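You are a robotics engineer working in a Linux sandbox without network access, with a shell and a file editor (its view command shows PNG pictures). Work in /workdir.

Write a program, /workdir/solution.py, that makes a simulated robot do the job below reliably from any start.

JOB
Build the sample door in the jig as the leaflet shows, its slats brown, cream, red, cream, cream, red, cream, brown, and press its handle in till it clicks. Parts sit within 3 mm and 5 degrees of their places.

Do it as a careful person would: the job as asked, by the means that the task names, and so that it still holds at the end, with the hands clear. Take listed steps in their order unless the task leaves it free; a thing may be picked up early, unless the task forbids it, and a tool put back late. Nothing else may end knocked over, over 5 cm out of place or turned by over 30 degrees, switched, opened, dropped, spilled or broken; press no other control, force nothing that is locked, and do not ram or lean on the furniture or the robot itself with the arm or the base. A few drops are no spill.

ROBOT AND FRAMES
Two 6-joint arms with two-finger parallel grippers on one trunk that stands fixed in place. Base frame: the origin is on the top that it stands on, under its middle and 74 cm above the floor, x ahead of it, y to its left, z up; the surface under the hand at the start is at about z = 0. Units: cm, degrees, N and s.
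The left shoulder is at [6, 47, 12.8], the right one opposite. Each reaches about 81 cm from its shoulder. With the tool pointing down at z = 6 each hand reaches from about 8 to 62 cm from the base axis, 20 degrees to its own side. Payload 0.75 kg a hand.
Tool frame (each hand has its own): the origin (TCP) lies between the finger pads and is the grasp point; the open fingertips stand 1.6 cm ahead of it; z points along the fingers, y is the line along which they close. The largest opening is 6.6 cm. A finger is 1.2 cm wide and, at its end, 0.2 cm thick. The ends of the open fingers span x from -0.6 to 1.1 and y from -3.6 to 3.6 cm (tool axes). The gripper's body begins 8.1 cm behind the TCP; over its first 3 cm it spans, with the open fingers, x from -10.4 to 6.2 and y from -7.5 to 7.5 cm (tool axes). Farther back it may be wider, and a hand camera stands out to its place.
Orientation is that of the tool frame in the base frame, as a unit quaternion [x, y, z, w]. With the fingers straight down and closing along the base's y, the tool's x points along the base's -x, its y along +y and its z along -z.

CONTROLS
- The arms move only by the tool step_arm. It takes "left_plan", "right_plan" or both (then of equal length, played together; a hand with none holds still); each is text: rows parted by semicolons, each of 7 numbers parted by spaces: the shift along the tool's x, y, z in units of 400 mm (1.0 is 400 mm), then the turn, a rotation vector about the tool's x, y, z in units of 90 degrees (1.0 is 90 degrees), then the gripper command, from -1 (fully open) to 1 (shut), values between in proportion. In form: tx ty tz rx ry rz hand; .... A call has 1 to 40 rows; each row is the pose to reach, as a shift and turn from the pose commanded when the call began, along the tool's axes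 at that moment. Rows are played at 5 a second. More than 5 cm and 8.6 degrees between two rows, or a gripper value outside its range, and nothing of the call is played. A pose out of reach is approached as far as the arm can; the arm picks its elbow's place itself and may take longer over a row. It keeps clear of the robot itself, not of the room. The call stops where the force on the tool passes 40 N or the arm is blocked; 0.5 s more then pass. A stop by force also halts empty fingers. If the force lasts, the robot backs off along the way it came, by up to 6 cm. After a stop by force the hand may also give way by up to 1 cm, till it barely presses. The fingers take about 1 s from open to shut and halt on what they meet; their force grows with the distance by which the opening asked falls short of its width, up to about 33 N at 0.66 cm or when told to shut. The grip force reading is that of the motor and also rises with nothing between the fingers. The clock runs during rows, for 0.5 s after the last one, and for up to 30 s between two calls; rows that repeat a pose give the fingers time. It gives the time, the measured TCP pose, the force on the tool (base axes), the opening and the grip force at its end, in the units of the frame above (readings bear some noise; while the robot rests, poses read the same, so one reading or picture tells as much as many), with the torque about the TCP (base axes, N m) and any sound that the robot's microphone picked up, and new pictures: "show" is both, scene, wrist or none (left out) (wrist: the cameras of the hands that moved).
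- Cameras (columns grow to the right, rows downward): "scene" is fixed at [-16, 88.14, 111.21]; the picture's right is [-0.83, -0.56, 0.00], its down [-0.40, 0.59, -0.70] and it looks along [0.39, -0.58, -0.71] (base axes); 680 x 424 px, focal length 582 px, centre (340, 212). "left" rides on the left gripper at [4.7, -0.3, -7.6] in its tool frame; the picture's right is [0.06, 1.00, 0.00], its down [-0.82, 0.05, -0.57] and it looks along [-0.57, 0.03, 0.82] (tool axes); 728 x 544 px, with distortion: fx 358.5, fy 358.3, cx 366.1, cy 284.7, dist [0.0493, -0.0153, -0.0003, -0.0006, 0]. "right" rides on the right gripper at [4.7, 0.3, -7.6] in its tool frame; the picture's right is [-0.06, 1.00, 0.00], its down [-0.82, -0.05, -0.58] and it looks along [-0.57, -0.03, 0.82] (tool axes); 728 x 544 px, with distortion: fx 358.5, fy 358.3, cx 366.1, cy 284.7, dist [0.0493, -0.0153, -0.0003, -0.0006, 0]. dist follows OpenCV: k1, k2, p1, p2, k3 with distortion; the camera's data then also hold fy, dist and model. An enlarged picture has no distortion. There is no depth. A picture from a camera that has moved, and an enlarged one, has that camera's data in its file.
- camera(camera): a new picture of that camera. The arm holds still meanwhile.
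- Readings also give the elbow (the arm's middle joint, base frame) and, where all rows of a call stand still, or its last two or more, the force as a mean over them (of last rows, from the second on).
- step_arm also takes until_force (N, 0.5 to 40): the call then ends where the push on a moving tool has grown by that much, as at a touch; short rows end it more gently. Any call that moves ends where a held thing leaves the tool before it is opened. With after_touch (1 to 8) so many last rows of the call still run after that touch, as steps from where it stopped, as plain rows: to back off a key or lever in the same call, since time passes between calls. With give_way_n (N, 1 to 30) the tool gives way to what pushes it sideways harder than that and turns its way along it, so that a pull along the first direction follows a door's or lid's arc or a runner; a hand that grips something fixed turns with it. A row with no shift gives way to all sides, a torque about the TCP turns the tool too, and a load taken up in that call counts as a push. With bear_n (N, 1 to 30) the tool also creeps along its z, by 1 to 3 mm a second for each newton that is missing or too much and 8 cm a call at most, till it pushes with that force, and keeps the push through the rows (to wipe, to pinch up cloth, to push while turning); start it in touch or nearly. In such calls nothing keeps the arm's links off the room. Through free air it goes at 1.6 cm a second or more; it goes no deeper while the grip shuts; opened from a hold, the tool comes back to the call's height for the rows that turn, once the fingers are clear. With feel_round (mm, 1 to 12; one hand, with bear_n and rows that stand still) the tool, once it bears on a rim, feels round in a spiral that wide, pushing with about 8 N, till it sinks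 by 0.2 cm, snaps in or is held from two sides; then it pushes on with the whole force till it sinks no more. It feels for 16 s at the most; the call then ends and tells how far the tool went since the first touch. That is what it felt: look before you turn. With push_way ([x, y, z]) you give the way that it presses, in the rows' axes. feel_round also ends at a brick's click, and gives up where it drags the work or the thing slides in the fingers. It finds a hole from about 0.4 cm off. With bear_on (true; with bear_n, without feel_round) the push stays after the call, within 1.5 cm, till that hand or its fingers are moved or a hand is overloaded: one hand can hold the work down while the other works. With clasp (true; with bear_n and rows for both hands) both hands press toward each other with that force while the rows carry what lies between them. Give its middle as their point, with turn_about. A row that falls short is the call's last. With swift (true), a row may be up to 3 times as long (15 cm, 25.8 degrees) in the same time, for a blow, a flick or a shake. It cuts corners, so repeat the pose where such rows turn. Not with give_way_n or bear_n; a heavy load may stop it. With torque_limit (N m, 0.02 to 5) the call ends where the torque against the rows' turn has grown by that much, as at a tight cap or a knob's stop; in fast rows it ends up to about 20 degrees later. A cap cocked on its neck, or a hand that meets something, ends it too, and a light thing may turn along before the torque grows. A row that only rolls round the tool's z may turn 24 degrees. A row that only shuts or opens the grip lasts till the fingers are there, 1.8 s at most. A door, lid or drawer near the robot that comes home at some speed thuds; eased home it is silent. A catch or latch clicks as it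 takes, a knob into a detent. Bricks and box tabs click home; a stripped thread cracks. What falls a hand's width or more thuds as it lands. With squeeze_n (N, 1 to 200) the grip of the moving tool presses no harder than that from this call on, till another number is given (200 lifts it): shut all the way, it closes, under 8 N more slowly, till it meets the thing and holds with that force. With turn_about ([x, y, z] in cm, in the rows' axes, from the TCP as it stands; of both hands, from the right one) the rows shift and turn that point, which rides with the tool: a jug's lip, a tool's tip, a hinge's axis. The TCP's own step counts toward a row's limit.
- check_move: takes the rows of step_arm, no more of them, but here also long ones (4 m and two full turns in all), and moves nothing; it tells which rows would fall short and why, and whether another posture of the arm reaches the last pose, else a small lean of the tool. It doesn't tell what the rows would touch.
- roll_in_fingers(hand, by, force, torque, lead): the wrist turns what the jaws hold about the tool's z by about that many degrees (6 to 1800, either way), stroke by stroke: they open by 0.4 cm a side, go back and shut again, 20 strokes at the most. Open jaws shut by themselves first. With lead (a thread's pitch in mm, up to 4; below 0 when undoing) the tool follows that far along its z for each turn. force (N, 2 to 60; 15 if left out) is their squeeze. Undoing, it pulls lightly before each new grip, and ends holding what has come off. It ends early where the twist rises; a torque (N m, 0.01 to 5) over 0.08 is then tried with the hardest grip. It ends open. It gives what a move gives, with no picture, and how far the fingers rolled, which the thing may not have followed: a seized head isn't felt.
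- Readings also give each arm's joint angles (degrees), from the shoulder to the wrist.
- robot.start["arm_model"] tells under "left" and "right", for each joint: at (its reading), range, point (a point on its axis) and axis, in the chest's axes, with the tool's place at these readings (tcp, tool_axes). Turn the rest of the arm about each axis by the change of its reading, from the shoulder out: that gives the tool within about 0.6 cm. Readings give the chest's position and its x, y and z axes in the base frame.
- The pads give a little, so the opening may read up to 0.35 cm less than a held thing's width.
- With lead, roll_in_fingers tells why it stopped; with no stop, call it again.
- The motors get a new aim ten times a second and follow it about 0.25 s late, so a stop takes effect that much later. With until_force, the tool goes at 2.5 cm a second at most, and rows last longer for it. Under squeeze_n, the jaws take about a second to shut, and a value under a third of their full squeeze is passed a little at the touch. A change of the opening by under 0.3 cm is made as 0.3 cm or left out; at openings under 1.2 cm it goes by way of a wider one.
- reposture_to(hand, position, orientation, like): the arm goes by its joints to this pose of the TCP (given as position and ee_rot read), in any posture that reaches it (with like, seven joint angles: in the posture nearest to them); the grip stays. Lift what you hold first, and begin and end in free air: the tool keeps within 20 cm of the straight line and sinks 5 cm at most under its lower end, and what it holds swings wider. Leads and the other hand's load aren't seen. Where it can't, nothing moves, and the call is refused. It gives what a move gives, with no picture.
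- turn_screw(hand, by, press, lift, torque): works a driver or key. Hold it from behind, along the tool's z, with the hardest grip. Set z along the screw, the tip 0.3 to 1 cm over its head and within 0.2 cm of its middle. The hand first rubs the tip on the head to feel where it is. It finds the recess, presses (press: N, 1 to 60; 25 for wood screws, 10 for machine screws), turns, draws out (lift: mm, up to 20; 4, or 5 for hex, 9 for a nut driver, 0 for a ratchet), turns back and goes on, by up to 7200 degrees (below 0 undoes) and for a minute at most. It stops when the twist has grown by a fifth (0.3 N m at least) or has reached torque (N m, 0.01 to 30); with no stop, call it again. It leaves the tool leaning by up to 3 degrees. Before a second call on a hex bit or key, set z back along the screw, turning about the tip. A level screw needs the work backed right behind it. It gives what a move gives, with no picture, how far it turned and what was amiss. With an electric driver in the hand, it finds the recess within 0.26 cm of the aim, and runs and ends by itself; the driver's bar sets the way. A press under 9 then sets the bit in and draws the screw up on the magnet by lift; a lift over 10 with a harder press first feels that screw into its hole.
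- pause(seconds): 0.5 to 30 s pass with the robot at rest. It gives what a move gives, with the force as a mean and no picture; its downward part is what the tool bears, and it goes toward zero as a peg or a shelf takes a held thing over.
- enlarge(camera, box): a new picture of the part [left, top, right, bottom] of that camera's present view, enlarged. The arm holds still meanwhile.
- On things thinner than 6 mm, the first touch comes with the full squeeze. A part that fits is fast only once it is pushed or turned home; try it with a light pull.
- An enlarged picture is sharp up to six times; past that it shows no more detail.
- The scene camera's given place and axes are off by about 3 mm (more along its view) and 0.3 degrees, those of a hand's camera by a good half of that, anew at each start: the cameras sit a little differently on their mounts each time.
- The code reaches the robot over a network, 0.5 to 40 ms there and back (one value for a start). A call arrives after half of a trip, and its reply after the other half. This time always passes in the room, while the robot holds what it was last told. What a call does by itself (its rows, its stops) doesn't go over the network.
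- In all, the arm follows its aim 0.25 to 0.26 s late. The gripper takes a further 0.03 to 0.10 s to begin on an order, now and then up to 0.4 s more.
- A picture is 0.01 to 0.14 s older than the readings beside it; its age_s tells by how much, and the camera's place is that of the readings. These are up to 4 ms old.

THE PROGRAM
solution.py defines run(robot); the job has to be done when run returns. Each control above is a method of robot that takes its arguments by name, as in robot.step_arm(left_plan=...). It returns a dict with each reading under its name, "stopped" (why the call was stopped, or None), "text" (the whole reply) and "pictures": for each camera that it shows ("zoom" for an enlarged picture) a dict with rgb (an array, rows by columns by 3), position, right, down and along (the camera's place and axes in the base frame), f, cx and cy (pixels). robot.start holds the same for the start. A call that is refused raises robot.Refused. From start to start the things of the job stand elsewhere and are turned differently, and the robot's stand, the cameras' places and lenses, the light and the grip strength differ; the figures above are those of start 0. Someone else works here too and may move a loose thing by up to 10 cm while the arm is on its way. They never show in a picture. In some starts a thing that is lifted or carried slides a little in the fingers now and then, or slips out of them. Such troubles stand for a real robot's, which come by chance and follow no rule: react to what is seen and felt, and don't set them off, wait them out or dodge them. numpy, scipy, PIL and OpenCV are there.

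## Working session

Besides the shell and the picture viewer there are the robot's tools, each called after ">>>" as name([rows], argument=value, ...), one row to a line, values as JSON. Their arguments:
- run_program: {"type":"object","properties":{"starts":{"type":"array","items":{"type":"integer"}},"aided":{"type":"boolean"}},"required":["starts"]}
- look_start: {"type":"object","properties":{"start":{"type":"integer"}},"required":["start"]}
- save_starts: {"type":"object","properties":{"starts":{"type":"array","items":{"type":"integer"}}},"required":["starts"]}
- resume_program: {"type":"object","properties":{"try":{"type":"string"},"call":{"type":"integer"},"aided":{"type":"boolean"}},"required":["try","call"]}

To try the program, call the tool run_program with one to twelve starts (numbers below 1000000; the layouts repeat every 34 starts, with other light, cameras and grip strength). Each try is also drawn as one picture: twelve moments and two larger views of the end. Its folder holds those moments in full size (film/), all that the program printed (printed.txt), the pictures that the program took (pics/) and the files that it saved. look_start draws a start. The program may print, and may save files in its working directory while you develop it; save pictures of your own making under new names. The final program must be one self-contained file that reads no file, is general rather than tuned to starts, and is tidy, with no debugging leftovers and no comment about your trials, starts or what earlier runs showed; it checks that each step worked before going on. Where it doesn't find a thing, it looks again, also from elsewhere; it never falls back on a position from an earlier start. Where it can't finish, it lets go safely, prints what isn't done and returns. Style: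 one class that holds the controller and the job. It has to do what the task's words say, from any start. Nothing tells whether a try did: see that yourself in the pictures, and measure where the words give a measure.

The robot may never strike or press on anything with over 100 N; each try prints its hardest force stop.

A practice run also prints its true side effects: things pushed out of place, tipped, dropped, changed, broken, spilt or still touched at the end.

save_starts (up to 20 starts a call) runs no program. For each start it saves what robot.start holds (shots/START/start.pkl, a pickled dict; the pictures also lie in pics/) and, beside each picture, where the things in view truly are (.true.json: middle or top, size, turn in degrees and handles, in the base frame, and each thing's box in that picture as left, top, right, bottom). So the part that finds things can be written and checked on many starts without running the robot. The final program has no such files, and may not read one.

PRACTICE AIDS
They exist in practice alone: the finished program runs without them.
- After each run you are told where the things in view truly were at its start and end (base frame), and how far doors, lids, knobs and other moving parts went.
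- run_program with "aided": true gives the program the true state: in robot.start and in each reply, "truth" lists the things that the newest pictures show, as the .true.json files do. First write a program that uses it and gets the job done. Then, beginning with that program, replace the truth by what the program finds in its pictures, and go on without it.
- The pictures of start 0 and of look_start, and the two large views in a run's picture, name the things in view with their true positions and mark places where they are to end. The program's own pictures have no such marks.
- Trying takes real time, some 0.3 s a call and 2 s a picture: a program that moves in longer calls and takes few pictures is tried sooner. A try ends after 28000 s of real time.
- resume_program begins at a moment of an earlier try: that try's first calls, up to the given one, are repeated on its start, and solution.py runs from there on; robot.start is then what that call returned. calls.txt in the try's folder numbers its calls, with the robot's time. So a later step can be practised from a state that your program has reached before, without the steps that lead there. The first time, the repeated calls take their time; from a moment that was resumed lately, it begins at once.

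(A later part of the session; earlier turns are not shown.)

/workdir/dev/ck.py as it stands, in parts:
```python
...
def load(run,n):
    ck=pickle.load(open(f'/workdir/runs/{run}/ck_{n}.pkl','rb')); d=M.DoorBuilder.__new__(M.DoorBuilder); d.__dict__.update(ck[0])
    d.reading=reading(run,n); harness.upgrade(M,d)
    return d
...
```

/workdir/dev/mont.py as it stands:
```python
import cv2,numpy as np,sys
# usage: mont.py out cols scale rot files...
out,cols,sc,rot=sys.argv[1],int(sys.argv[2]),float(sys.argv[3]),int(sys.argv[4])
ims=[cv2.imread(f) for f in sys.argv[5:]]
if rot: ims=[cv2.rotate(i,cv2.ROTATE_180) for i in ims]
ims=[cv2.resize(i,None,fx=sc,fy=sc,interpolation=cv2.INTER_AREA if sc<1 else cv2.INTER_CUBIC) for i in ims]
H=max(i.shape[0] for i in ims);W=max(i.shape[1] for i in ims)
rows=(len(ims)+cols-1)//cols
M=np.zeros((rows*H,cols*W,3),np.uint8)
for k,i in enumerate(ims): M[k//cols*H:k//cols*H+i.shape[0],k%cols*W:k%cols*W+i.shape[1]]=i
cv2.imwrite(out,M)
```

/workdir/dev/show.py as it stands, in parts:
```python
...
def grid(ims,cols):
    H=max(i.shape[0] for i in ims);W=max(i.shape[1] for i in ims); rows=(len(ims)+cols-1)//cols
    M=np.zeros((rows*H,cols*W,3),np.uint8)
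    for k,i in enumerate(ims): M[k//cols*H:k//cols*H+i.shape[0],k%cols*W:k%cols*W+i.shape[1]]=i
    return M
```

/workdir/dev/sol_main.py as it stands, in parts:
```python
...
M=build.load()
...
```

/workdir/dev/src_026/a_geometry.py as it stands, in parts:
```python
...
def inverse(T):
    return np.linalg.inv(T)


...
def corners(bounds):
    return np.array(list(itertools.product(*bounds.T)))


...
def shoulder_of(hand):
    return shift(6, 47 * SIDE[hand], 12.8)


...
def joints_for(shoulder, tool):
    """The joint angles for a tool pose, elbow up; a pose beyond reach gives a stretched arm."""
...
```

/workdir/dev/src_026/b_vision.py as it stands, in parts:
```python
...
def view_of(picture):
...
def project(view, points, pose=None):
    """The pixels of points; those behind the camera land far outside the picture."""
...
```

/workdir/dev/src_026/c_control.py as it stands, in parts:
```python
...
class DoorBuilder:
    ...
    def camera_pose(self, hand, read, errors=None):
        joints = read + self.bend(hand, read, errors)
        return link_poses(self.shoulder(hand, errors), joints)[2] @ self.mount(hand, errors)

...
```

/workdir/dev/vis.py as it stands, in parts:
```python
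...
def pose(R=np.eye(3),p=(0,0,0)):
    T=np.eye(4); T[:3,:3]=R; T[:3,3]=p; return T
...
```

```bash
cd /workdir; cat src/b_vision.py
```

```text
# ---------------------------------------------------------------- fitting shapes to pictures

def view_of(picture):
    tone = cv2.GaussianBlur(16 * np.sqrt(picture["rgb"].astype(np.float32)), (0, 0), 0.7)
    lens = picture.get("dist")
    return Record(rgb=picture["rgb"], tone=tone, size=np.array(tone.shape[1::-1]), screens=[],
                  pose=frame(picture["position"], [picture[axis] for axis in ("right", "down", "along")]),
                  focal=np.array([picture["f"], picture.get("fy", picture["f"])]),
                  centre=np.array([picture["cx"], picture["cy"]]) - 0.5, lens=np.zeros(4) if lens is None else lens[:4])


def project(view, points, pose=None):
    """The pixels of points; those behind the camera land far outside the picture."""
    local = carry(inverse(view.pose if pose is None else pose), points)
    x, y = np.moveaxis(local[..., :2] / np.maximum(local[..., 2:], 0.5), -1, 0)
    k1, k2, p1, p2 = view.lens
    r = np.minimum(x * x + y * y, 2.5)
    scale = 1 + k1 * r + k2 * r * r
    bent = np.stack([x * scale + 2 * p1 * x * y + p2 * (r + 2 * x * x),
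                     y * scale + 2 * p2 * x * y + p1 * (r + 2 * y * y)], -1)
    return np.where(local[..., 2:] > 0.5, bent * view.focal + view.centre, -1e4)


def in_picture(view, pixels, border=3):
    return ((pixels > border) & (pixels < view.size - border)).all(-1)


def sample(image, pixels):
    places = pixels.reshape(len(pixels), -1, 2).astype(np.float32)
    values = cv2.remap(image, places, None, cv2.INTER_LINEAR, borderMode=cv2.BORDER_REPLICATE)
    return values.reshape(*pixels.shape[:-1], -1)


def screens_of(view, bodies):
    return solids([(view.pose @ T, boxes) for T, boxes in view.screens] + [(b.pose, b.shape.boxes) for b in bodies])


def freedom(movers, about, spread):
    """Lets views and bodies move together in the frame about, by six standard deviations or a matrix root."""
    root = np.diag(spread)[:, np.nonzero(spread)[0]] if np.ndim(spread) == 1 else spread
    return Record(movers=movers, about=about.copy(), root=np.array(root, float))


def visible_sites(view, bodies, others, freedoms):
    """The edge pieces that a view should show, and how each freedom moves them across themselves, in pixels."""
    packed, rows = screens_of(view, bodies + others), []
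    for number, body in enumerate(bodies):
        sites, R = body.shape.sites, body.pose[:3, :3]
        middle, half = carry(body.pose, sites.middle), sites.half @ R.T
        ends = np.stack([middle - half, middle + half])
        pixels = project(view, ends)
        seen = in_picture(view, pixels).all(0) & (length(pixels[1] - pixels[0]) > 1.5)
        for end in ends:
            seen[seen] = ~hidden(packed, (end + 0.06 * sites.out @ R.T)[seen], view.pose[:3, 3])
        middle, along = middle[seen], (pixels[1] - pixels[0])[seen] / 2
        pixel, normal = project(view, middle), unit(along[:, ::-1] * (-1, 1))
        pull = np.stack([((project(view, middle + 1e-3 * e) - pixel) * normal).sum(-1) * 1e3 for e in np.eye(3)], -1)
        slopes = []
        for free in freedoms:
            sign = any(m is body for m in free.movers) - any(m is view for m in free.movers)
            twist = np.radians(np.cross(middle - free.about[:3, 3], pull))
            slopes.append(sign * np.hstack([pull @ free.about[:3, :3], twist @ free.about[:3, :3]]) @ free.root)
        rows.append((pixel, along, normal, np.hstack(slopes), length(pull), sites.edge[seen] + 1000 * number))
    return Record(**dict(zip(("pixel", "along", "normal", "slope", "scale", "edge"), map(np.concatenate, zip(*rows)))))


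def edge_strength(view, sites, offsets):
    """The colour step across each site at these offsets, with only its peaks kept apart, in units of the noise."""
    line = sites.pixel[:, None] + np.linspace(-1, 1, 7)[:, None] * sites.along[:, None]
    across = offsets[:, None] * sites.normal[:, None]
    sides = [sample(view.tone, line[:, None] + (across + side * sites.normal[:, None])[:, :, None]).mean(2)
             for side in (-0.75, 0.75)]
    strength = length(sides[1] - sides[0]) / view.noise
    peak = np.zeros(strength.shape, bool)
    peak[:, 1:-1] = (strength[:, 1:-1] >= strength[:, 2:]) & (strength[:, 1:-1] > strength[:, :-2])
    return strength, peak & in_picture(view, sites.pixel[:, None] + across, 1)


def edge_candidates(view, sites):
    """For each edge of the shapes, the straight lines in the picture that it may be."""
    reach = int(np.clip(3 * length(sites.slope).max(), 5, 70))
    strength, peak = edge_strength(view, sites, np.arange(-reach, reach + 1.0))
    evidence = np.where(peak, np.clip(np.log(strength / 2.5 + 1e-6), -0.5, 1.6), -0.5)
    evidence = np.maximum(evidence, maximum_filter(evidence, (1, 3)) * 0.8 - 0.1)
    evidence = np.pad(evidence, ((0, 0), (reach + 2, reach + 2)), constant_values=-0.5)
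    lines = []
    for edge in np.unique(sites.edge):
        index = np.nonzero(sites.edge == edge)[0]
        slope, run = sites.slope[index[[0, -1]]], length(sites.pixel[index] - sites.pixel[index[0]])
        spread, swing = length(slope.mean(0)) + 1, length(slope[1] - slope[0]) / 2 + 0.3
        offset, tilt = np.meshgrid(*[np.arange(-n, n + 1) for n in np.minimum([3 * spread, 3 * swing], reach).astype(int)])
        place = offset[..., None] + tilt[..., None] * (2 * run / max(run[-1], 1e-6) - 1)
        score = evidence[index, np.rint(place).astype(int) + 2 * reach + 2].sum(-1) * 2.2 / len(index) ** 0.5
        rank = score - 0.5 * (offset / spread) ** 2 - 0.5 * (tilt / swing) ** 2
        good = (rank == maximum_filter(rank, (5, 3))) & (score > 0.7)
        best = np.argsort(-rank[good])[:7]
        if len(best):
            lines.append(Record(slope=slope, ends=np.stack([offset - tilt, offset + tilt], -1)[good][best],
                                score=score[good][best], noise=0.9 + 0.03 * spread + 0.015 * sites.scale[index].mean()))
    return lines


def best_match(lines, start, width=150):
    """Beam search for the choice of lines that one motion explains best."""
    mean, spread, score = -start[None], np.eye(len(start))[None], np.zeros(1)
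    for line in sorted(lines, key=lambda line: -line.score.max()):
        cross = spread @ line.slope.T
        weight = inverse(line.slope @ cross + line.noise ** 2 * np.eye(2))
        miss = line.ends - (mean @ line.slope.T)[:, None]
        gain = (line.score - 0.5 * (miss @ weight * miss).sum(-1)
                + 0.5 * np.log(np.linalg.det(weight) * line.noise ** 4)[:, None])
        sure = (np.linalg.det(weight) * line.noise ** 4 > 0.1) & (gain.max(1) > 0)
        options = score[:, None] + np.c_[np.where(sure, -1e3, 0), np.where(gain > -4, gain, -1e3)]
        keep = np.argsort(-options.ravel())[:width]
        parent, choice = np.divmod(keep[options.ravel()[keep] > options.max() - 40], options.shape[1])
        blend = (cross @ weight)[parent] * (choice > 0)[:, None, None]
        mean = mean[parent] + (blend @ miss[parent, choice - 1][..., None])[..., 0]
        spread, score = spread[parent] - blend @ np.swapaxes(cross[parent], 1, 2), options[parent, choice]
    return start + mean[0]


def fit_edges(views, bodies, others, freedoms):
    """Moves views and bodies, as their freedoms allow, till the bodies' edges lie on those in the pictures.

    The other bodies only hide edges. Each body gets the number of its pieces of edge that were in view and the
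    share of them that was found; each freedom gets its step and the covariance that is left of that step.
    """
    starts = {id(mover): (mover, mover.pose.copy()) for free in freedoms for mover in free.movers}
    cuts = np.cumsum([0] + [free.root.shape[1] for free in freedoms])
    state = np.zeros(cuts[-1])
    offsets = np.arange(-4, 4.1, 0.5)
    for view in views:
        view.noise = max(1.0, np.median(length(view.tone[::5, 2::5] - view.tone[::5, :-2:5])) * 0.5)
    for tolerance in (None, None, 1.5, 1.0, 0.7, 0.7):
        sights = [(view, visible_sites(view, bodies, others, freedoms)) for view in views]
        sights = [(view, sites) for view, sites in sights if len(sites.edge)]
        if tolerance is None:
            state = best_match([line for sight in sights for line in edge_candidates(*sight)], state)
        else:
            normal, pull, tally = np.eye(len(state)), -state, np.zeros((2, len(bodies)))
            for view, sites in sights:
                strength, peak = edge_strength(view, sites, offsets)
                noise = tolerance * (0.8 + 0.01 * sites.scale)
                near = peak * np.minimum(strength, 8) / (1 + (offsets / noise[:, None]) ** 2)
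                pick = np.clip(near.argmax(1), 1, len(offsets) - 2)
                low, top, high = (strength[np.arange(len(pick)), pick + k] for k in (-1, 0, 1))
                miss = offsets[pick] + np.clip(0.25 * (low - high) / np.minimum(low - 2 * top + high, -1e-6), -0.5, 0.5)
                real = np.clip(top / 3 - 0.6, 0, 1) * peak.any(1)
                weight = real / (noise ** 2 + miss ** 2)
                normal += sites.slope.T @ (sites.slope * weight[:, None])
                pull += sites.slope.T @ (weight * miss)
                found = (real > 0.3) & (abs(miss) < 2 * noise)
                tally += [np.bincount(sites.edge // 1000, w, len(bodies)) for w in (None, found)]
            state = state + np.linalg.solve(normal, pull)
        for mover, pose in starts.values():
            mover.pose = pose
        for free, a, b in zip(freedoms, cuts, cuts[1:]):
            free.step = free.root @ state[a:b]
            for mover in free.movers:
                mover.pose = free.about @ pose_of(free.step) @ inverse(free.about) @ mover.pose
    for free, a, b in zip(freedoms, cuts, cuts[1:]):
        free.left = free.root @ inverse(normal)[a:b, a:b] @ free.root.T
    for body, shown, found in zip(bodies, *tally):
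        body.shown, body.found = shown, found / max(shown, 1)


# ---------------------------------------------------------------- finding things in a picture

EDGE_BINS = 12
# How much lighter, redder and yellower than the bench each stuff looks, as logarithms.
TINTS = {
    "bench": box((-1.2, 0.17), (-0.09, 0.055), 0.13),
    "cream": box((0.11, 1), (-0.17, 0.08), (-0.11, 0.3)),
    "red": box((-1.5, 0.2), (0.28, 1), (-0.2, 0.4)),
    "brown": box((-2, -0.2), (0.05, 0.28), (-0.2, 0.2)),
    "oak": box((-1.3, -0.04), (0.025, 0.22), (-0.2, 0.17)),
    "brass": box(3, (-0.3, 0.6), (0.25, 3)),
    "green": box((-1.3, 0.2), (-0.7, -0.16), 0.3),
    "paper": box((-0.45, 1.5), (-0.3, 0.02), (-0.7, -0.1)),
}
STUFFS = {"slat": ("cream", "red", "brown"), "rail": ("oak",), "slotted rail": ("oak",), "stile": ("oak",),
          "handle": ("brass",), "stand": ("green",), "jig": ("green",), "leaflet": ("paper",)}


def on_level(view, pixels, height):
    """The points at this height that the pixels show; rays that never get there land far away."""
    matrix = np.array([[view.focal[0], 0, view.centre[0]], [0, view.focal[1], view.centre[1]], [0, 0, 1]])
    flat = cv2.undistortPoints(pixels.reshape(-1, 1, 2).astype(float), matrix, np.array(view.lens, float))[:, 0]
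    rays = (np.c_[flat, np.ones(len(flat))] @ view.pose[:3, :3].T).reshape(pixels.shape[:-1] + (3,))
    return view.pose[:3, 3] + rays * (height - view.pose[2, 3]) / np.minimum(rays[..., 2:], -1e-3)


def tints_of(view, bench):
    """How much lighter, redder and yellower each pixel is than the bench around it; bench marks every fourth pixel."""
    red, green, blue = np.moveaxis(2 * np.log(view.tone + 8), -1, 0)
    tints = np.dstack([green, red - green, green - blue])
    coarse, unclipped = tints[2::4, 2::4], view.tone[2::4, 2::4, 0] < 252
    wooden = bench & unclipped & (coarse[..., 1] > 0.02) & (coarse[..., 2] > 0.03)
    base = np.zeros_like(coarse) + np.median(coarse[wooden] if wooden.any() else coarse.reshape(-1, 3), 0)
    for spread, dark, light in ((16, -0.6, 0.4), (9, -0.3, 0.2), (6, -0.17, 0.12)):
        off = coarse - base
        off[..., 1:] *= unclipped[..., None]
        plain = bench & (abs(off[..., 1:]) < (0.04, 0.08)).all(-1) & (off[..., 0] > dark) & (off[..., 0] < light)
        sums = np.dstack([off, np.ones_like(off[..., 0])]) * plain[..., None]
        near, wide = (cv2.GaussianBlur(sums, (0, 0), s) for s in (spread, 20))
        base += np.dstack([near[..., :1] / (near[..., 3:] + 0.02), wide[..., 1:3] / (wide[..., 3:] + 0.02)])
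    tints -= cv2.resize(base, view.size)
    tints[..., 1] = np.where(view.tone[..., 0] < 252, tints[..., 1], np.maximum(tints[..., 1], 0))
    return tints


def likeness(tints, stuff):
    """From 1 where the tints lie well within those of this stuff to -1 where they lie well outside."""
    low, high = TINTS[stuff]
    return np.clip((np.minimum(tints - low, high - tints) / (0.08, 0.025, 0.05)).min(-1), -1, 1)


def look_up(view, points):
    x, y = np.moveaxis(np.rint(project(view, points)).clip(0, view.size - 1).astype(int), -1, 0)
    return view.tints[y, x], view.free[y, x]


def hollow_score(view, model, poses):
    """From 1 where a shape's slot or groove shows dark between its lips to -1 where it should show and doesn't."""
    spots = [(x, y, model.half[2]) for y in (0, -0.6, 0.6) for x in np.linspace(-0.9, 0.9, 8) * model.hollow]
    tints, seen = (a.reshape(len(poses), 3, 8, -1) for a in look_up(view, carry(poses, spots)))
    darker = tints[:, 1:, :, 0].min(1) - tints[:, 0, :, 0]
    facing = unit(carry(inverse(poses), view.pose[None, :3, 3]))[:, 0, 2]
    return (np.clip(darker / 0.12 - 1, -1, 1) * seen.all((1, 3))).mean(1) * np.clip(facing / 0.25 - 0.6, 0, 1)


def outline_score(view, model, stuffs, poses):
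    """For poses of a shape: how well the picture bears them out, the stuff that fits best and the share in view."""
    sites = model.sites
    middle, half, out = sites.middle[sites.convex], sites.half[sites.convex], sites.out[sites.convex]
    facing = unit(carry(inverse(poses), view.pose[None, :3, 3]) - middle) * out
    which, site = np.nonzero(facing.max(-1) > 0)
    front, back = facing[which, site].max(-1), facing[which, site].min(-1)
    centres, halves, outs = (carry(poses, points)[which, site] for points in (middle, middle + half, middle + 0.3 * out))
    centre, along = project(view, centres), project(view, halves) - project(view, centres)
    x, y = np.rint(centre).clip(0, view.size - 1).astype(int).T
    edge = view.edges[np.rint(np.arctan2(along[:, 1], along[:, 0]) / np.pi * EDGE_BINS).astype(int) % EDGE_BINS, y, x]
    weight = np.minimum(length(along) / 2.5, 1) * np.minimum(front / 0.3, 1) * np.where(half[site, 0] > 0, 1, 1.5)
    tints, free = look_up(view, outs)
    rim = weight * view.free[y, x] * free * (back < 0) * (centres[:, 2] < 8)

    def mean(values, weights):
        return np.bincount(which, values * weights, len(poses)) / (np.bincount(which, weights, len(poses)) + 1.5)
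    top, seen = look_up(view, carry(poses, top_of(model, poses[0])))
    fills = np.array([(likeness(top, stuff) * seen).sum(1) / (seen.sum(1) + 1.5) for stuff in stuffs])
    score = 2 * mean(edge, weight * view.free[y, x]) + 1.5 * fills.max(0) + mean(likeness(tints, "bench"), rim)
    score += 0.7 * hollow_score(view, model, poses) if model.hollow else 0
    return score / 4.5, fills.argmax(0), mean(view.free[y, x], weight)


def prepare_search(view, bodies):
    """Gives a view its line segments and maps of its edges, its tints and what the bodies and the robot leave free."""
    ground = on_level(view, np.stack(np.meshgrid(*[np.arange(2, n, 4) for n in view.size]), -1), 0.0)
    free = ~hidden(screens_of(view, bodies), ground.reshape(-1, 3), view.pose[:3, 3]).reshape(ground.shape[:2])
    free = cv2.erode(free.astype(np.uint8), np.ones((3, 3)))
    view.tints = tints_of(view, (free > 0) & (abs(ground[..., :2] - (28, 0)) < (42, 62)).all(-1))
    view.free = cv2.resize(free, view.size, interpolation=cv2.INTER_NEAREST) > 0
    view.free[:3], view.free[-3:], view.free[:, :3], view.free[:, -3:] = False, False, False, False
    gx, gy = (cv2.Sobel(view.tone, -1, *order, scale=1.5 / 8) for order in ((1, 0), (0, 1)))
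    maps, steps, total = [], np.linspace(-3.5, 3.5, 15), np.ones((1, 3))
    for angle in np.arange(EDGE_BINS) * np.pi / EDGE_BINS:
        cos, sin, streak = float(np.cos(angle)), float(np.sin(angle)), np.zeros((9, 9), np.float32)
        np.add.at(streak, tuple(np.rint(4 + np.outer((sin, cos), steps)).astype(int)), 1 / len(steps))
        across, along = (np.sqrt(cv2.transform(cv2.filter2D(a * gx + b * gy, -1, streak) ** 2, total))
                         for a, b in ((-sin, cos), (cos, sin)))
        ridge = across - 0.7 * cv2.GaussianBlur(across, (0, 0), 3.0) - along
        evidence = np.clip(np.log(np.maximum(ridge, 1e-3) / 1.5), -1, 1.2)
        maps.append(np.maximum(evidence, cv2.dilate(evidence, np.ones((3, 3))) - 0.4))
    view.edges = np.array(maps)
    finder = cv2.createLineSegmentDetector(quant=1.2)
    found = [finder.detect(view.tone[..., k].astype(np.uint8))[0] for k in (0, 2)]
    segments = np.concatenate([np.zeros((0, 1, 4))] + [lines for lines in found if lines is not None]).reshape(-1, 2, 2)
    middle = segments.mean(1).astype(int).clip(0, view.size - 1)
    view.segments = segments[view.free[middle[:, 1], middle[:, 0]] & (length(segments[:, 1] - segments[:, 0]) > 18)]


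def guesses(view, model, rest):
    """Poses of a resting shape that put one of its long level edges on a line segment of the picture."""
    sites, poses = model.sites, [np.zeros((0, 4, 4))]
    for edge in np.unique(sites.edge[sites.convex & (sites.half[:, 0] > 0)]):
        middles = sites.middle[sites.edge == edge]
        centre, half = carry(rest, middles).mean(0), len(middles) * sites.half[sites.edge == edge][0, 0] / 0.72
        ends = on_level(view, view.segments, centre[2])
        span = length(ends[:, 1] - ends[:, 0])
        ends = ends[(span > 0.4 * half) & (span < 2.3 * half) & (half > 0.6 * model.half[0])]
        ends = np.concatenate([ends, ends[:, ::-1]])
        heading = np.degrees(np.arctan2(*(ends[:, 1] - ends[:, 0]).T[1::-1]))
        for end, sign in ((0, 1), (1, -1)):
            poses.append(shift(*ends[:, end].T) @ turn("z", heading) @ shift(sign * half, 0, 0) @ shift(*-centre))
    poses = np.concatenate(poses)
    return poses[(abs(poses[:, :2, 3] - (28, 0)) < (42, 62)).all(1)]


def polish(view, kind, rest, poses, random):
    """Moves places on the bench to where the picture bears a resting thing out best; gives them as sightings."""
    model, stuffs, sway = SHAPES[kind], STUFFS[kind], (np.arange(24) % 2)[:, None]
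    for scale in (1, 0.6, 0.3, 0.15):
        along, across, angle = random.normal(0, scale, (3, 24, len(poses))) * (np.arange(24) > 0)[:, None]
        tries = poses @ shift(1.6 * along * (1 - 0.8 * sway), 0.25 * across * sway, 0) @ turn("z", 1.5 * angle * sway)
        rated = [a.reshape(24, -1) for a in outline_score(view, model, stuffs, tries.reshape(-1, 4, 4) @ rest)]
        best = (rated[0] + 0.3 * np.minimum(rated[2], 0.6)).argmax(0)
        poses, scores, choices, shares = (a[best, np.arange(len(poses))] for a in (tries, *rated))
    ranks = scores + 0.6 * shares - 0.005 * length(poses[:, :3, 3] - view.pose[:3, 3])
    return [Record(kind=kind, shape=model, pose=pose @ rest, stuff=stuffs[choice], score=score, share=share, rank=rank,
                   inspected=False)
            for pose, choice, score, share, rank in zip(poses, choices, scores, shares, ranks)]


def search(view, kind, rest, random, count=20):
    """The likely sightings of a resting thing in a prepared view."""
    poses, best = guesses(view, SHAPES[kind], rest), []
    if len(poses):
        top, seen = look_up(view, carry(poses @ rest, top_of(SHAPES[kind], rest)[::4]))
        poses = poses[np.max([((likeness(top, stuff) > 0) * seen).sum(1) for stuff in STUFFS[kind]], 0) >= 2]
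    if len(poses):
        score, _, share = outline_score(view, SHAPES[kind], STUFFS[kind], poses @ rest)
        rank = score + 0.3 * np.minimum(share, 0.6)
        while len(best) < count and rank.max() > 0.25:
            best.append(poses[rank.argmax()])
            near = inverse(best[-1]) @ poses
            rank[(abs(near[:, :2, 3]) < (3, 0.5)).all(1) & (near[:, 0, 0] > 0.995)] = -np.inf
    return polish(view, kind, rest, np.array(best), random) if best else []


def covered(view, thing, others):
    """The share of a thing's top that lies, in the picture, within the other things."""
    if not others:
        return 0.0
    eye, spots = view.pose[:3, 3], carry(thing.pose, top_of(thing.shape, thing.pose))
    beyond = eye + (spots - eye) * (1 + 8 / length(spots - eye))[:, None]
    return hidden(solids([(other.pose, other.shape.bounds + [[-0.2], [0.2]]) for other in others]), beyond, eye).mean()
```

```bash
cd /workdir; cat dev/harness.py; cat dev/build.py; cat dev/t_plan.py; cat dev/ck.py; cat dev/lg.sh; cat dev/rd.py
```

```text
import sys,os,time,pickle,builtins,traceback,numpy as np
sys.path.insert(0,'/workdir/dev')
import build
np.set_printoptions(suppress=True,linewidth=220,precision=2)
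class Wrap:
    def __init__(s,robot):
        s._r=robot; s.start=robot.start; s.Refused=robot.Refused; s.n=0; s.calls=[]; s.truth=robot.start.get('truth'); s.time=0; s.real=0
    def __getattr__(s,name):
        f=getattr(s._r,name)
        def call(**k):
            t=time.time(); r=f(**k); s.n+=1; s.real+=time.time()-t; s.time=r.get('time_s',s.time)
            if r.get('truth'): s.truth=r['truth']
            s.calls.append((s.n,name,k,{a:b for a,b in r.items() if a!='pictures'})); return r
        return call
LOG=None
def log(*a):
    global LOG
    LOG=LOG or open('dev.txt','w'); builtins.print(*a,file=LOG,flush=True)
def truth_things(w):
    t=w.truth
    return t['things'] if isinstance(t,dict) else t
def parts_from_truth(M,things):
    out=[]; fx=[]
    for t in things:
        n=t['name']; x,y,z=t['centre']; T=M.shift(x,y,0)@M.turn('z',t['yaw'])
        if n=='leaflet':
            fx=[(T@M.turn('z',180)@M.shift(0,9.6,0)@M.turn('x',27),M.box(21.5,(-15,0.2),(0,30))),(np.eye(4),M.box((x+10,100),100,(0,100)))]; continue
        kind='slat' if 'slat' in n else 'slotted rail' if 'slotted' in n else 'rail' if 'rail' in n else 'stile' if 'stile' in n else 'handle'
        sh=M.SHAPES[kind]
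        T=T@M.shift(0,0,sh.half[2]) if kind not in('stile','handle') else T@M.shift(0,0,.95)@M.turn('z',90)@M.turn('x',-90) if kind=='stile' else T@M.shift(0,0,.68)@M.turn('x',92)
        out.append(M.Record(kind=kind,wood=n.split()[0] if kind=='slat' else 'brass' if kind=='handle' else 'oak',shape=sh,pose=T))
    return out,fx
def places(M,jig):
    out=[('stile','oak',jig@M.turn('z',a)@M.shift(M.POCKET_MIDDLE,0,12.82)@M.turn('y',-90)) for a in(0,180)]; z=3.
    for k,w in[('rail','oak')]+[('slat',w) for w in'walnut maple cherry maple'.split()]+[('rail','oak')]+[('slat',w) for w in'maple cherry maple walnut'.split()]+[('slotted rail','oak')]:
        h=M.SHAPES[k].half[2]; out.append((k,w,jig@M.shift(0,0,z+h))); z+=2*h
    return out+[('handle','brass',jig@M.shift(0,0,z+1.05))]
import cv2,show
def instrument(M,w):
    """logs fits and steps"""
    fit=M.fit_edges; M.NFIT=0; os.makedirs('fits',exist_ok=True)
    def fit_edges(views,bodies,others,freedoms,*a,**k):
        M.NFIT+=1; tones=[v.tone for v in views]
        if M.SAVE:
            big=[{k:v.__dict__.pop(k) for k in('tone','tints','edges','free') if k in v.__dict__} for v in views]
            blob=pickle.dumps((views,bodies,others,freedoms))
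            for v,t in zip(views,big): v.__dict__.update(t)
        t=time.time(); r=fit(views,bodies,others,freedoms,*a,**k)
        log(f'  fit {M.NFIT} call {w.n}',' '.join(f'{b.shown:.0f}:{b.found:.2f}' for b in bodies),'|',' '.join(str(f.step) for f in freedoms[:M.NSTEP]),'%.1fs'%(time.time()-t))
        fresh=M.LASTFIT!=w.n; M.LASTFIT=w.n
        if M.SAVE and fresh and bodies[0].found<0.8 and bodies[0].shown>0: open(f'fits/{M.NFIT:03d}.pkl','wb').write(blob)
        if M.SAVE and (fresh or bodies[0].found>0.6): cv2.imwrite(f'fits/{M.NFIT:03d}.jpg',np.hstack([cv2.resize(show.overlay(M,v,bodies,others),(728,544)) for v in views]))
        return r
    M.fit_edges=fit_edges; M.SAVE=True; M.NSTEP=3; M.LASTFIT=-1
    def wrap(name,after=None):
        f=getattr(M.DoorBuilder,name)
        def g(s,*a,**k):
            if not after: log(name,[x if isinstance(x,str) else getattr(x,'kind','') for x in a if isinstance(x,str) or hasattr(x,'kind')],'call',w.n,'t',w.time,'real',round(w.real))
            n=w.n; r=f(s,*a,**k)
            if after: after(s,r,w.n-n,*a)
            return r
        setattr(M.DoorBuilder,name,g)
    for n in('inspect','pick','hand_over','watch','confirm','press','put_down','finish','straighten','square','step_aside'): wrap(n)
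    M.DoorBuilder.trace=lambda s,*a: log('  trace',*[np.round(x,2) if isinstance(x,(float,list,np.ndarray)) else x for x in a])
    M.print=lambda *a: (log('PRINT',*a),builtins.print(*a))
    wrap('sight_built',lambda s,r,n,*a: log('  heights',r))
    adv=M.DoorBuilder.advance
    def advance(s): checkpoint(s,w,str(w.n),quiet=True); log('STEP',len(s.built),s.holder(),'call',w.n,'t',w.time); adv(s)
    M.DoorBuilder.advance=advance
    def settled(s,r,n,h,tool,*a): d,an=M.apart(s.tool(h),tool); log(f'  settle {h[0]} {r:.2f} n={n} {d:.2f} {an:.2f}')
    wrap('settle',settled)
    wrap('grip',lambda s,r,n,h,o: log(f'  grip {h[0]} {o:.1f} -> {s.width(h)} F {s.reading[h+"_grip_force"]} n={n}'))
    def sent(s,r,n,h,*a):
        if not r: log('  STOP',h,'call',w.n,s.read_joints(h).round(),s.tool(h)[:3,3].round(),s.reading['stopped'],[l for l in s.reading['text'].split('\n') if l and not l.startswith(('left_','right_','chest','time','stops so far')) and 'joints allow a turn' not in l])
        else:
            l=[l for l in s.reading['text'].split('\n') if l and not l.startswith(('left_','right_','chest','time','stops so far')) and 'joints allow a turn' not in l]
            if l: log('  note',l)
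    wrap('send',sent)
def checkpoint(d,w,name,extra=None,quiet=False):
    st={k:v for k,v in d.__dict__.items() if k not in('robot','reading','probe','start','survey')}; pickle.dump((st,extra,w.n),open(f'ck_{name}.pkl','wb'))
    if not quiet: log('CHECKPOINT',name,'call',w.n)
def restore(d,path):
    st,extra,n=pickle.load(open(path,'rb')); d.__dict__.update(st); return extra
def true_parts(M,st):
    import json
    return parts_from_truth(M,json.load(open(f'/workdir/shots/{st%34}/pics/000_scene.true.json'))['things'])[0]
def compare(M,d,T):
    out=[]; used=set(); E=[]
    for t in T:
        stuff={'walnut':'brown','maple':'cream','cherry':'red'}.get(t.wood,t.wood)
        p=min(d.loose,key=lambda p:M.length(p.pose[:2,3]-t.pose[:2,3]),default=None); e=p.pose[:2,3]-t.pose[:2,3] if p else np.array([99,99])
        if M.length(e)>4: out.append(f'MISSED {t.kind} {stuff} {t.pose[:2,3]}'); continue
        used.add(id(p)); E.append([*e,p.rank])
        if (p.kind,p.stuff)!=(t.kind,stuff): out.append(f'WRONG {t.kind} {stuff} as {p.kind} {p.stuff} {t.pose[:2,3]} r{p.rank:.2f}')
        elif p.kind in('stile','handle') and p.pose[:3,2]@t.pose[:3,2]<0: out.append(f'FLIP {p.kind}')
    out+=[f'EXTRA {p.kind} {p.stuff} {p.pose[:2,3]} r{p.rank:.2f}' for p in d.loose if id(p) not in used]
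    E=np.array(E).reshape(-1,3); m=np.median(E[:,:2],0)
    return f'offset {m} worst {M.length(E[:,:2]-m).max(initial=0):.1f} minrank {E[:,2].min(initial=9):.2f} '+'; '.join(out)
def keep_views(M):
    f=M.DoorBuilder.take_picture; V=[]
    def g(s,*a,**k):
        v=f(s,*a,**k); V.append(M.Record(**{a:b for a,b in v.__dict__.items() if a!='tone'})); return v
    M.DoorBuilder.take_picture=g; return V
def main(M,robot,resume=None,save=True,tweak=None):
    w=Wrap(robot); instrument(M,w); M.SAVE=save; st=int(os.getcwd().split('start')[-1].split('_')[0])
    try:
        if resume:
            ck=pickle.load(open(f'/workdir/runs/{resume[0]}/ck_{resume[1]}.pkl','rb')); d=M.DoorBuilder.__new__(M.DoorBuilder); d.__dict__.update(ck[0]); d.robot=w; d.reading=robot.start; w.n=ck[2]; d.survey=lambda:None
            upgrade(M,d)
            if tweak: tweak(d)
        else:
            d=M.DoorBuilder(w); sv=d.survey
            def survey(): sv(); log('SURVEY',w.time,d.jig.pose[:2,3],compare(M,d,true_parts(M,st)),list(d.fixtures))
            d.survey=survey
        d.build()
    except Exception: log(traceback.format_exc())
    log('end',w.time,round(w.real)); pickle.dump(w.calls,open('calls.pkl','wb'))
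def upgrade(M,d):
    for t in d.things()+[a.held for a in d.arms.values() if a.held]: t.shape=M.SHAPES[t.kind]
    d.__dict__.setdefault('confirmed',len(d.built)); d.__dict__.setdefault('clicked',False); d.__dict__.setdefault('surveyed',True); d.__dict__.setdefault('failed_grasps',[])
    for a in d.arms.values():
        if a.held:
            a.held.__dict__.setdefault('in_hand',a.held.grasp); a.held.hold.__dict__.setdefault('margin',1); a.held.hold.__dict__.setdefault('middle',M.grasps_for(a.held.kind)[0].middle)
import glob,sys,types
def source(): return ''.join(open(f).read() for f in sorted(glob.glob('/workdir/src/*.py')))
def load(text=None):
    M=types.ModuleType('door'); sys.modules['door']=M; text=text or source()
    import linecache; linecache.cache['door.py']=(len(text),None,text.splitlines(True),'door.py')
    exec(compile(text,'door.py','exec'),M.__dict__); return M
from harness import *
import fake,glob
M=fake.M; globals().update({k:v for k,v in M.__dict__.items() if k[0]!='_'})
verbose='-v' in sys.argv
for run in [a for a in sys.argv[1:] if a!='-v']:
    st=int(run.split('start')[-1]); d=DoorBuilder(fake.Fake(st%34)); arms=d.arms
    restore(d,(glob.glob(f'../runs/{run}/ck_survey.pkl') or sorted(glob.glob(f'../runs/{run}/ck_*.pkl'),key=lambda f:int(f.split('ck_')[1][:-4])))[0]); d.arms=arms; d.failed_grasps=[]
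    d.loose=true_parts(M,st); out=[]; t=time.time()
    for p in d.loose: p.stuff={'walnut':'brown','maple':'cream','cherry':'red'}.get(p.wood,p.wood)
    pairs=d.room(d.loose)[1:]+[(d.jig.pose,DOOR_HULL)]; out+=[f'[MOVE {p.kind} {p.pose[:2,3].round()} {bool(d.any_picking(p))}]' for p in d.loose if p.kind!='stile' and not d.any_picking(p,pairs,TWISTS[:1])]
    for step,(kind,stuff) in enumerate(STEPS):
        place=d.place_for(step); C=[p for p in d.loose if (p.kind,p.stuff)==(kind,stuff)]; p=None
        for part in C:
            p=d.plan_pick(part,place,TWISTS[0]) or d.plan_pick(part,place,TWISTS[1])
            if p: break
            out.append(f'[NO {kind} {part.pose[:2,3].round()} {np.degrees(np.arctan2(*part.pose[1::-1,0])):.0f}]')
        if p:
            g=p.grasp; s=d.good_seatings(p.hand,part,place,[g]); txt='d'
            if not s:
                r=d.plan_handover(p.hand,part,g,place); txt='h' if r else '[NO HANDOVER]'
                s=d.good_seatings(OTHER[p.hand],part,place,[r[0]]) if r else None
            out.append(p.hand[0]+txt+(f'{s[0].grasp.side}' if s and kind=='handle' else '')+(f'({s[0].route[-1,2,3]-place[2,3]:.0f})' if s and s[0].route[-1,2,3]-place[2,3]>1.5 else ''))
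            if verbose and s: s=s[0]; print(f'{kind:6.6} {p.hand[0]} s{g.spot:+.0f} l{g.lean:+.0f} c{p.cost:.1f} | {s.hand[0]} k{s.grasp.side} s{s.grasp.spot:+.0f} l{s.grasp.lean:+.0f} c{s.cost:.1f}')
        d.loose=[o for o in d.loose if o is not part]; part.pose=part.place=place; d.built.append(part)
    print(st,d.jig.pose[:2,3].round(),' '.join(out),'%.0fs'%(time.time()-t),flush=True)
import pickle,numpy as np,sys,glob
sys.path.insert(0,'/workdir/dev'); import build,harness; M=build.load()
np.set_printoptions(suppress=True,precision=2,linewidth=200)
def calls(run): return pickle.load(open(f'/workdir/runs/{run}/calls.pkl','rb'))
def load(run,n):
    ck=pickle.load(open(f'/workdir/runs/{run}/ck_{n}.pkl','rb')); d=M.DoorBuilder.__new__(M.DoorBuilder); d.__dict__.update(ck[0])
    d.reading=reading(run,n); harness.upgrade(M,d)
    return d
def reading(run,n): return [r for m,name,k,r in calls(run) if m<=n and 'left_position' in r][-1]
#!/bin/bash
# lg.sh run [from call] [to call] : compact log
grep -v "^  fit\|^  settle\|^  grip\|stops so far: [0-9]*, the hardest at [0-9]* N'\]$" /workdir/runs/$1/dev.txt | cut -c1-230 | sed -e 's/ real [0-9]*//' | awk '/^STEP/{printf "\n%s |",$0;next}{gsub(/ t [0-9.]+/,"");printf " %s;",$0}'; echo
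from ck import *
import sys
run,a,b,h=sys.argv[1],int(sys.argv[2]),int(sys.argv[3]),sys.argv[4]
for n,name,k,r in calls(run):
    if a<=n<=b:
        if h+'_position' in r:
            print(n,name,[x[0] for x in k if 'plan' in x],len(k.get(h+'_plan','').split(';')),r[h+'_position'],r[h+'_force'],r[h+'_torque'],r[h+'_grip_width'],np.round(r[h+'_joint angles'],1),r['stopped'])
        else: print(n,name)
```

```bash
cd /workdir/dev; python mont.py /tmp/m1.png 2 1 0 ../runs/026_start80/pics/660_left.png ../runs/026_start62/pics/153_left.png ../runs/026_start54/pics/073_right.png ../start0/pics/000_scene.png; python rd.py 026_start75 53 72 right; cat show.py
```

```text
53 step_arm ['r'] 22 [-0.9, -25.42, 9.56] [-0.3, 0.3, 1.2] [-0.06, -0.02, -0.04] 6.61 [116.5   5.7   0.  117.8 -10.   92.4 -35.9] None
54 step_arm ['r'] 1 [-1.05, -25.5, 9.38] [-0.1, 0.1, 1.7] [-0.07, -0.03, -0.06] 6.61 [117.6   5.9   0.  118.1 -10.7  92.  -37.6] None
55 enlarge
56 step_arm ['r'] 6 [1.58, -28.52, 4.14] [0.0, -0.4, 1.6] [-0.11, 0.01, -0.03] 3.01 [115.6   6.3   0.  130.3 -11.8  78.7 -36.6] None
57 step_arm ['r'] 1 [1.93, -28.46, 4.14] [-1.2, 1.8, 0.3] [-0.06, -0.02, -0.03] 3.01 [114.9   6.3   0.  130.4 -12.1  78.6 -37.1] None
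58 enlarge
59 step_arm ['r'] 4 [3.0, -29.48, 1.97] [-1.0, 0.2, 1.0] [-0.06, -0.03, -0.05] 3.01 [113.9   7.7   0.  134.5 -13.3  72.8 -36.2] None
60 step_arm ['r'] 1 [2.89, -29.59, 2.0] [0.3, 2.0, -0.6] [0.08, 0.04, 0.04] 3.01 [114.4   7.8   0.  134.6 -13.2  73.1 -35.7] None
61 step_arm ['r'] 1 [2.87, -29.62, 2.01] [0.0, 1.6, -0.3] [0.01, 0.02, 0.02] 1.8 [114.4   7.7   0.  134.6 -13.1  73.1 -35.5] None
62 step_arm ['r'] 1 [2.88, -29.63, 2.01] [-1.2, 1.4, 0.2] [0.04, 0.06, 0.02] 1.8 [114.4   7.7   0.  134.6 -13.1  73.1 -35.5] None
63 step_arm ['r'] 7 [2.96, -29.83, 9.1] [-1.0, -0.8, -2.7] [0.09, 0.08, 0.01] 1.8 [114.4  -3.6   0.  130.5 -12.5  88.  -39.2] None
64 camera
65 step_arm ['r'] 23 [13.69, -26.45, 10.06] [7.2, 4.2, -2.5] [0.3, -0.15, 0.84] 2.79 [ 61.8  -4.7   0.  124.6   8.5  83.3 -17. ] stopped in row 17 (right hand): the arm was blocked; the commanded pose is now the measured one
66 step_arm ['r'] 1 [13.69, -26.46, 10.08] [7.8, 4.8, -2.8] [0.26, -0.15, 0.79] 2.72 [ 61.9  -4.8   0.  124.6   8.4  83.3 -17. ] None
67 step_arm ['r'] 1 [13.69, -26.46, 10.08] [7.3, 4.2, -2.9] [0.23, -0.16, 0.74] 2.72 [ 61.9  -4.8   0.  124.6   8.4  83.3 -17. ] None
68 camera
69 reposture_to [] 1 [13.85, -26.54, 10.14] [3.8, 3.9, -2.3] [0.27, -0.16, 0.65] 2.47 [ 61.9  -4.8   0.  124.5   7.9  83.4 -20.1] None
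70 step_arm ['r'] 16 [19.11, -30.95, 9.07] [-0.1, 1.3, 1.3] [-0.03, 0.05, -0.05] 1.82 [ 76.3  -8.6   0.  135.  -27.3  77.7 -40.1] None
71 camera
72 step_arm ['r'] 9 [19.9, -31.88, 1.89] [-1.0, 0.2, 3.0] [0.0, 0.1, -0.05] 1.82 [ 74.4   3.4   0.  140.7 -31.5  63.2 -32.5] None
import numpy as np, cv2
def overlay(M,view,bodies,others=(),sc=1.,crop=None,size=None):
    f=M.freedom([view],view.pose,[1,0,0,0,0,0]); s=M.visible_sites(view,list(bodies),list(others),[f])
    im=np.ascontiguousarray(view.rgb[...,::-1]); o=np.zeros(2)
    if crop is not None and len(s.pixel):
        lo=np.maximum(s.pixel.min(0)-crop,0).astype(int); hi=np.minimum(s.pixel.max(0)+crop,view.size).astype(int); im=im[lo[1]:hi[1],lo[0]:hi[0]]; o=lo
    if size: sc=min(size[0]/im.shape[1],size[1]/im.shape[0])
    im=cv2.resize(im,None,fx=sc,fy=sc,interpolation=cv2.INTER_CUBIC if sc>1 else cv2.INTER_AREA)
    for p,a in zip(s.pixel,s.along):
        P=[tuple(np.round((((p+k*a*.6)-o+.5)*sc-.5)*16).astype(int).tolist()) for k in(-1,1)]
        cv2.line(im,P[0],P[1],(255,0,255),1,cv2.LINE_AA,4)
    return im
def label(im,t):
    cv2.putText(im,t,(3,13),0,.45,(0,0,0),3); cv2.putText(im,t,(3,13),0,.45,(0,255,255),1); return im
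def grid(ims,cols):
    H=max(i.shape[0] for i in ims);W=max(i.shape[1] for i in ims); rows=(len(ims)+cols-1)//cols
    M=np.zeros((rows*H,cols*W,3),np.uint8)
    for k,i in enumerate(ims): M[k//cols*H:k//cols*H+i.shape[0],k%cols*W:k%cols*W+i.shape[1]]=i
    return M
```

View /tmp/m1.png

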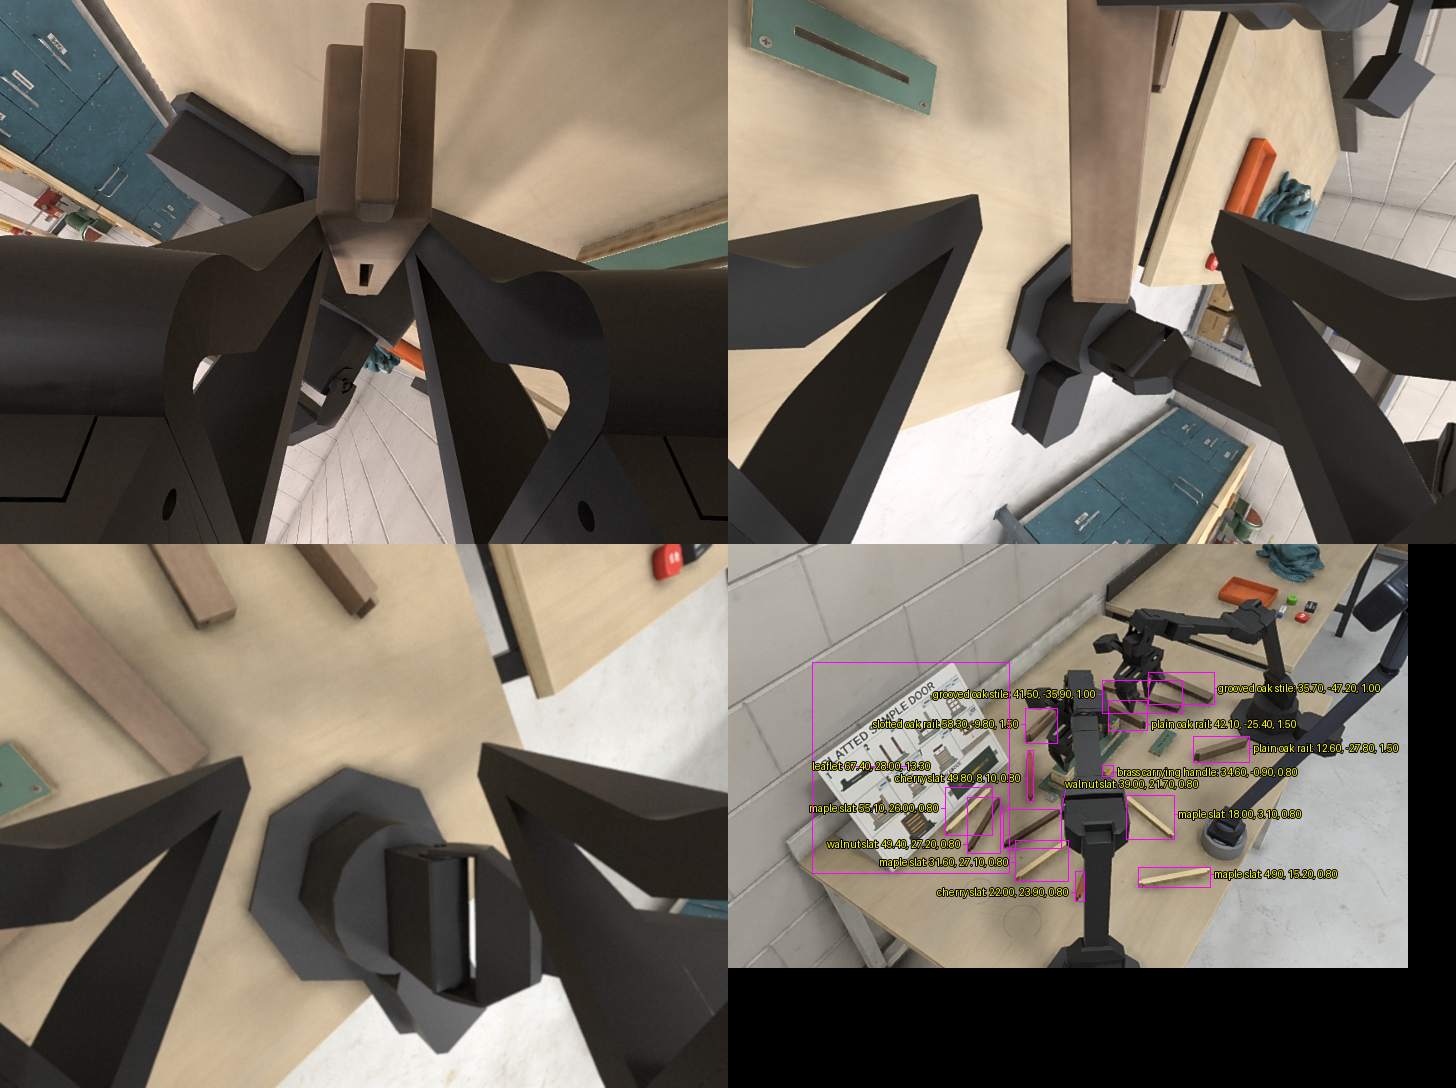

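```bash
cd /workdir/dev; cat > /tmp/ov.py <<'E'
from ck import *
import json,cv2,show
ims=[]
for run,n,h,base in [('026_start80',660,'left',47),('026_start62',153,'left',-47),('026_start54',73,'right',-47)]:
    j=json.load(open(f'../runs/{run}/pics/{n:03d}_{h}.json')); im=cv2.imread(f'../runs/{run}/pics/{n:03d}_{h}.png')
    j['rgb']=im[...,::-1]; v=M.view_of(j)
    cks=sorted(int(f.split('ck_')[1][:-4]) for f in glob.glob(f'../runs/{run}/ck_*.pkl')); d=load(run,max(c for c in cks if c<=n+30))
    read=M.joints_for(M.shoulder_of(h),v.pose@M.inverse(d.arms[h].mount)); v.pose=d.camera_pose(h,read)
    im=cv2.resize(cv2.convertScaleAbs(im,alpha=1.8),None,fx=1,fy=1)
    a=np.linspace(0,2*np.pi,60)
    for b in (47,-47):
      for r,z,c in[(7.5,7.9,(0,0,255)),(7.5,2,(0,255,0)),(10.5,1,(255,0,0)),(5,12.8,(0,255,255))]:
        p=M.project(v,np.c_[6+r*np.cos(a),b+r*np.sin(a),0*a+z])
        if (p>-5000).all(): cv2.polylines(im,[p.astype(np.int32)],0,c,1,cv2.LINE_AA)
      p=M.project(v,M.corners(M.box((-14,0),(b-4.5,b+4.5),(0,7))))
      for q in p:
        if (q>-5000).all(): cv2.circle(im,tuple(q.astype(int).tolist()),3,(255,0,255),-1)
    ims.append(im)
cv2.imwrite('/tmp/m1.png',show.grid(ims,2))
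E
PYTHONPATH=. python /tmp/ov.py
```

```text
Traceback (most recent call last):
  File "/tmp/ov.py", line 1, in <module>
    from ck import *
  File "/workdir/dev/ck.py", line 2, in <module>
    sys.path.insert(0,'/workdir/dev'); import build,harness; M=build.load()
                                       ^^^^^^^^^^^^^^^^^^^^
  File "/workdir/dev/harness.py", line 38, in <module>
    import cv2,show
ModuleNotFoundError: No module named 'cv2'
```

```bash
cd /workdir/dev; echo $PYTHONPATH; cp /tmp/ov.py ./ov.py; python ov.py
```

```text
(no output)
```

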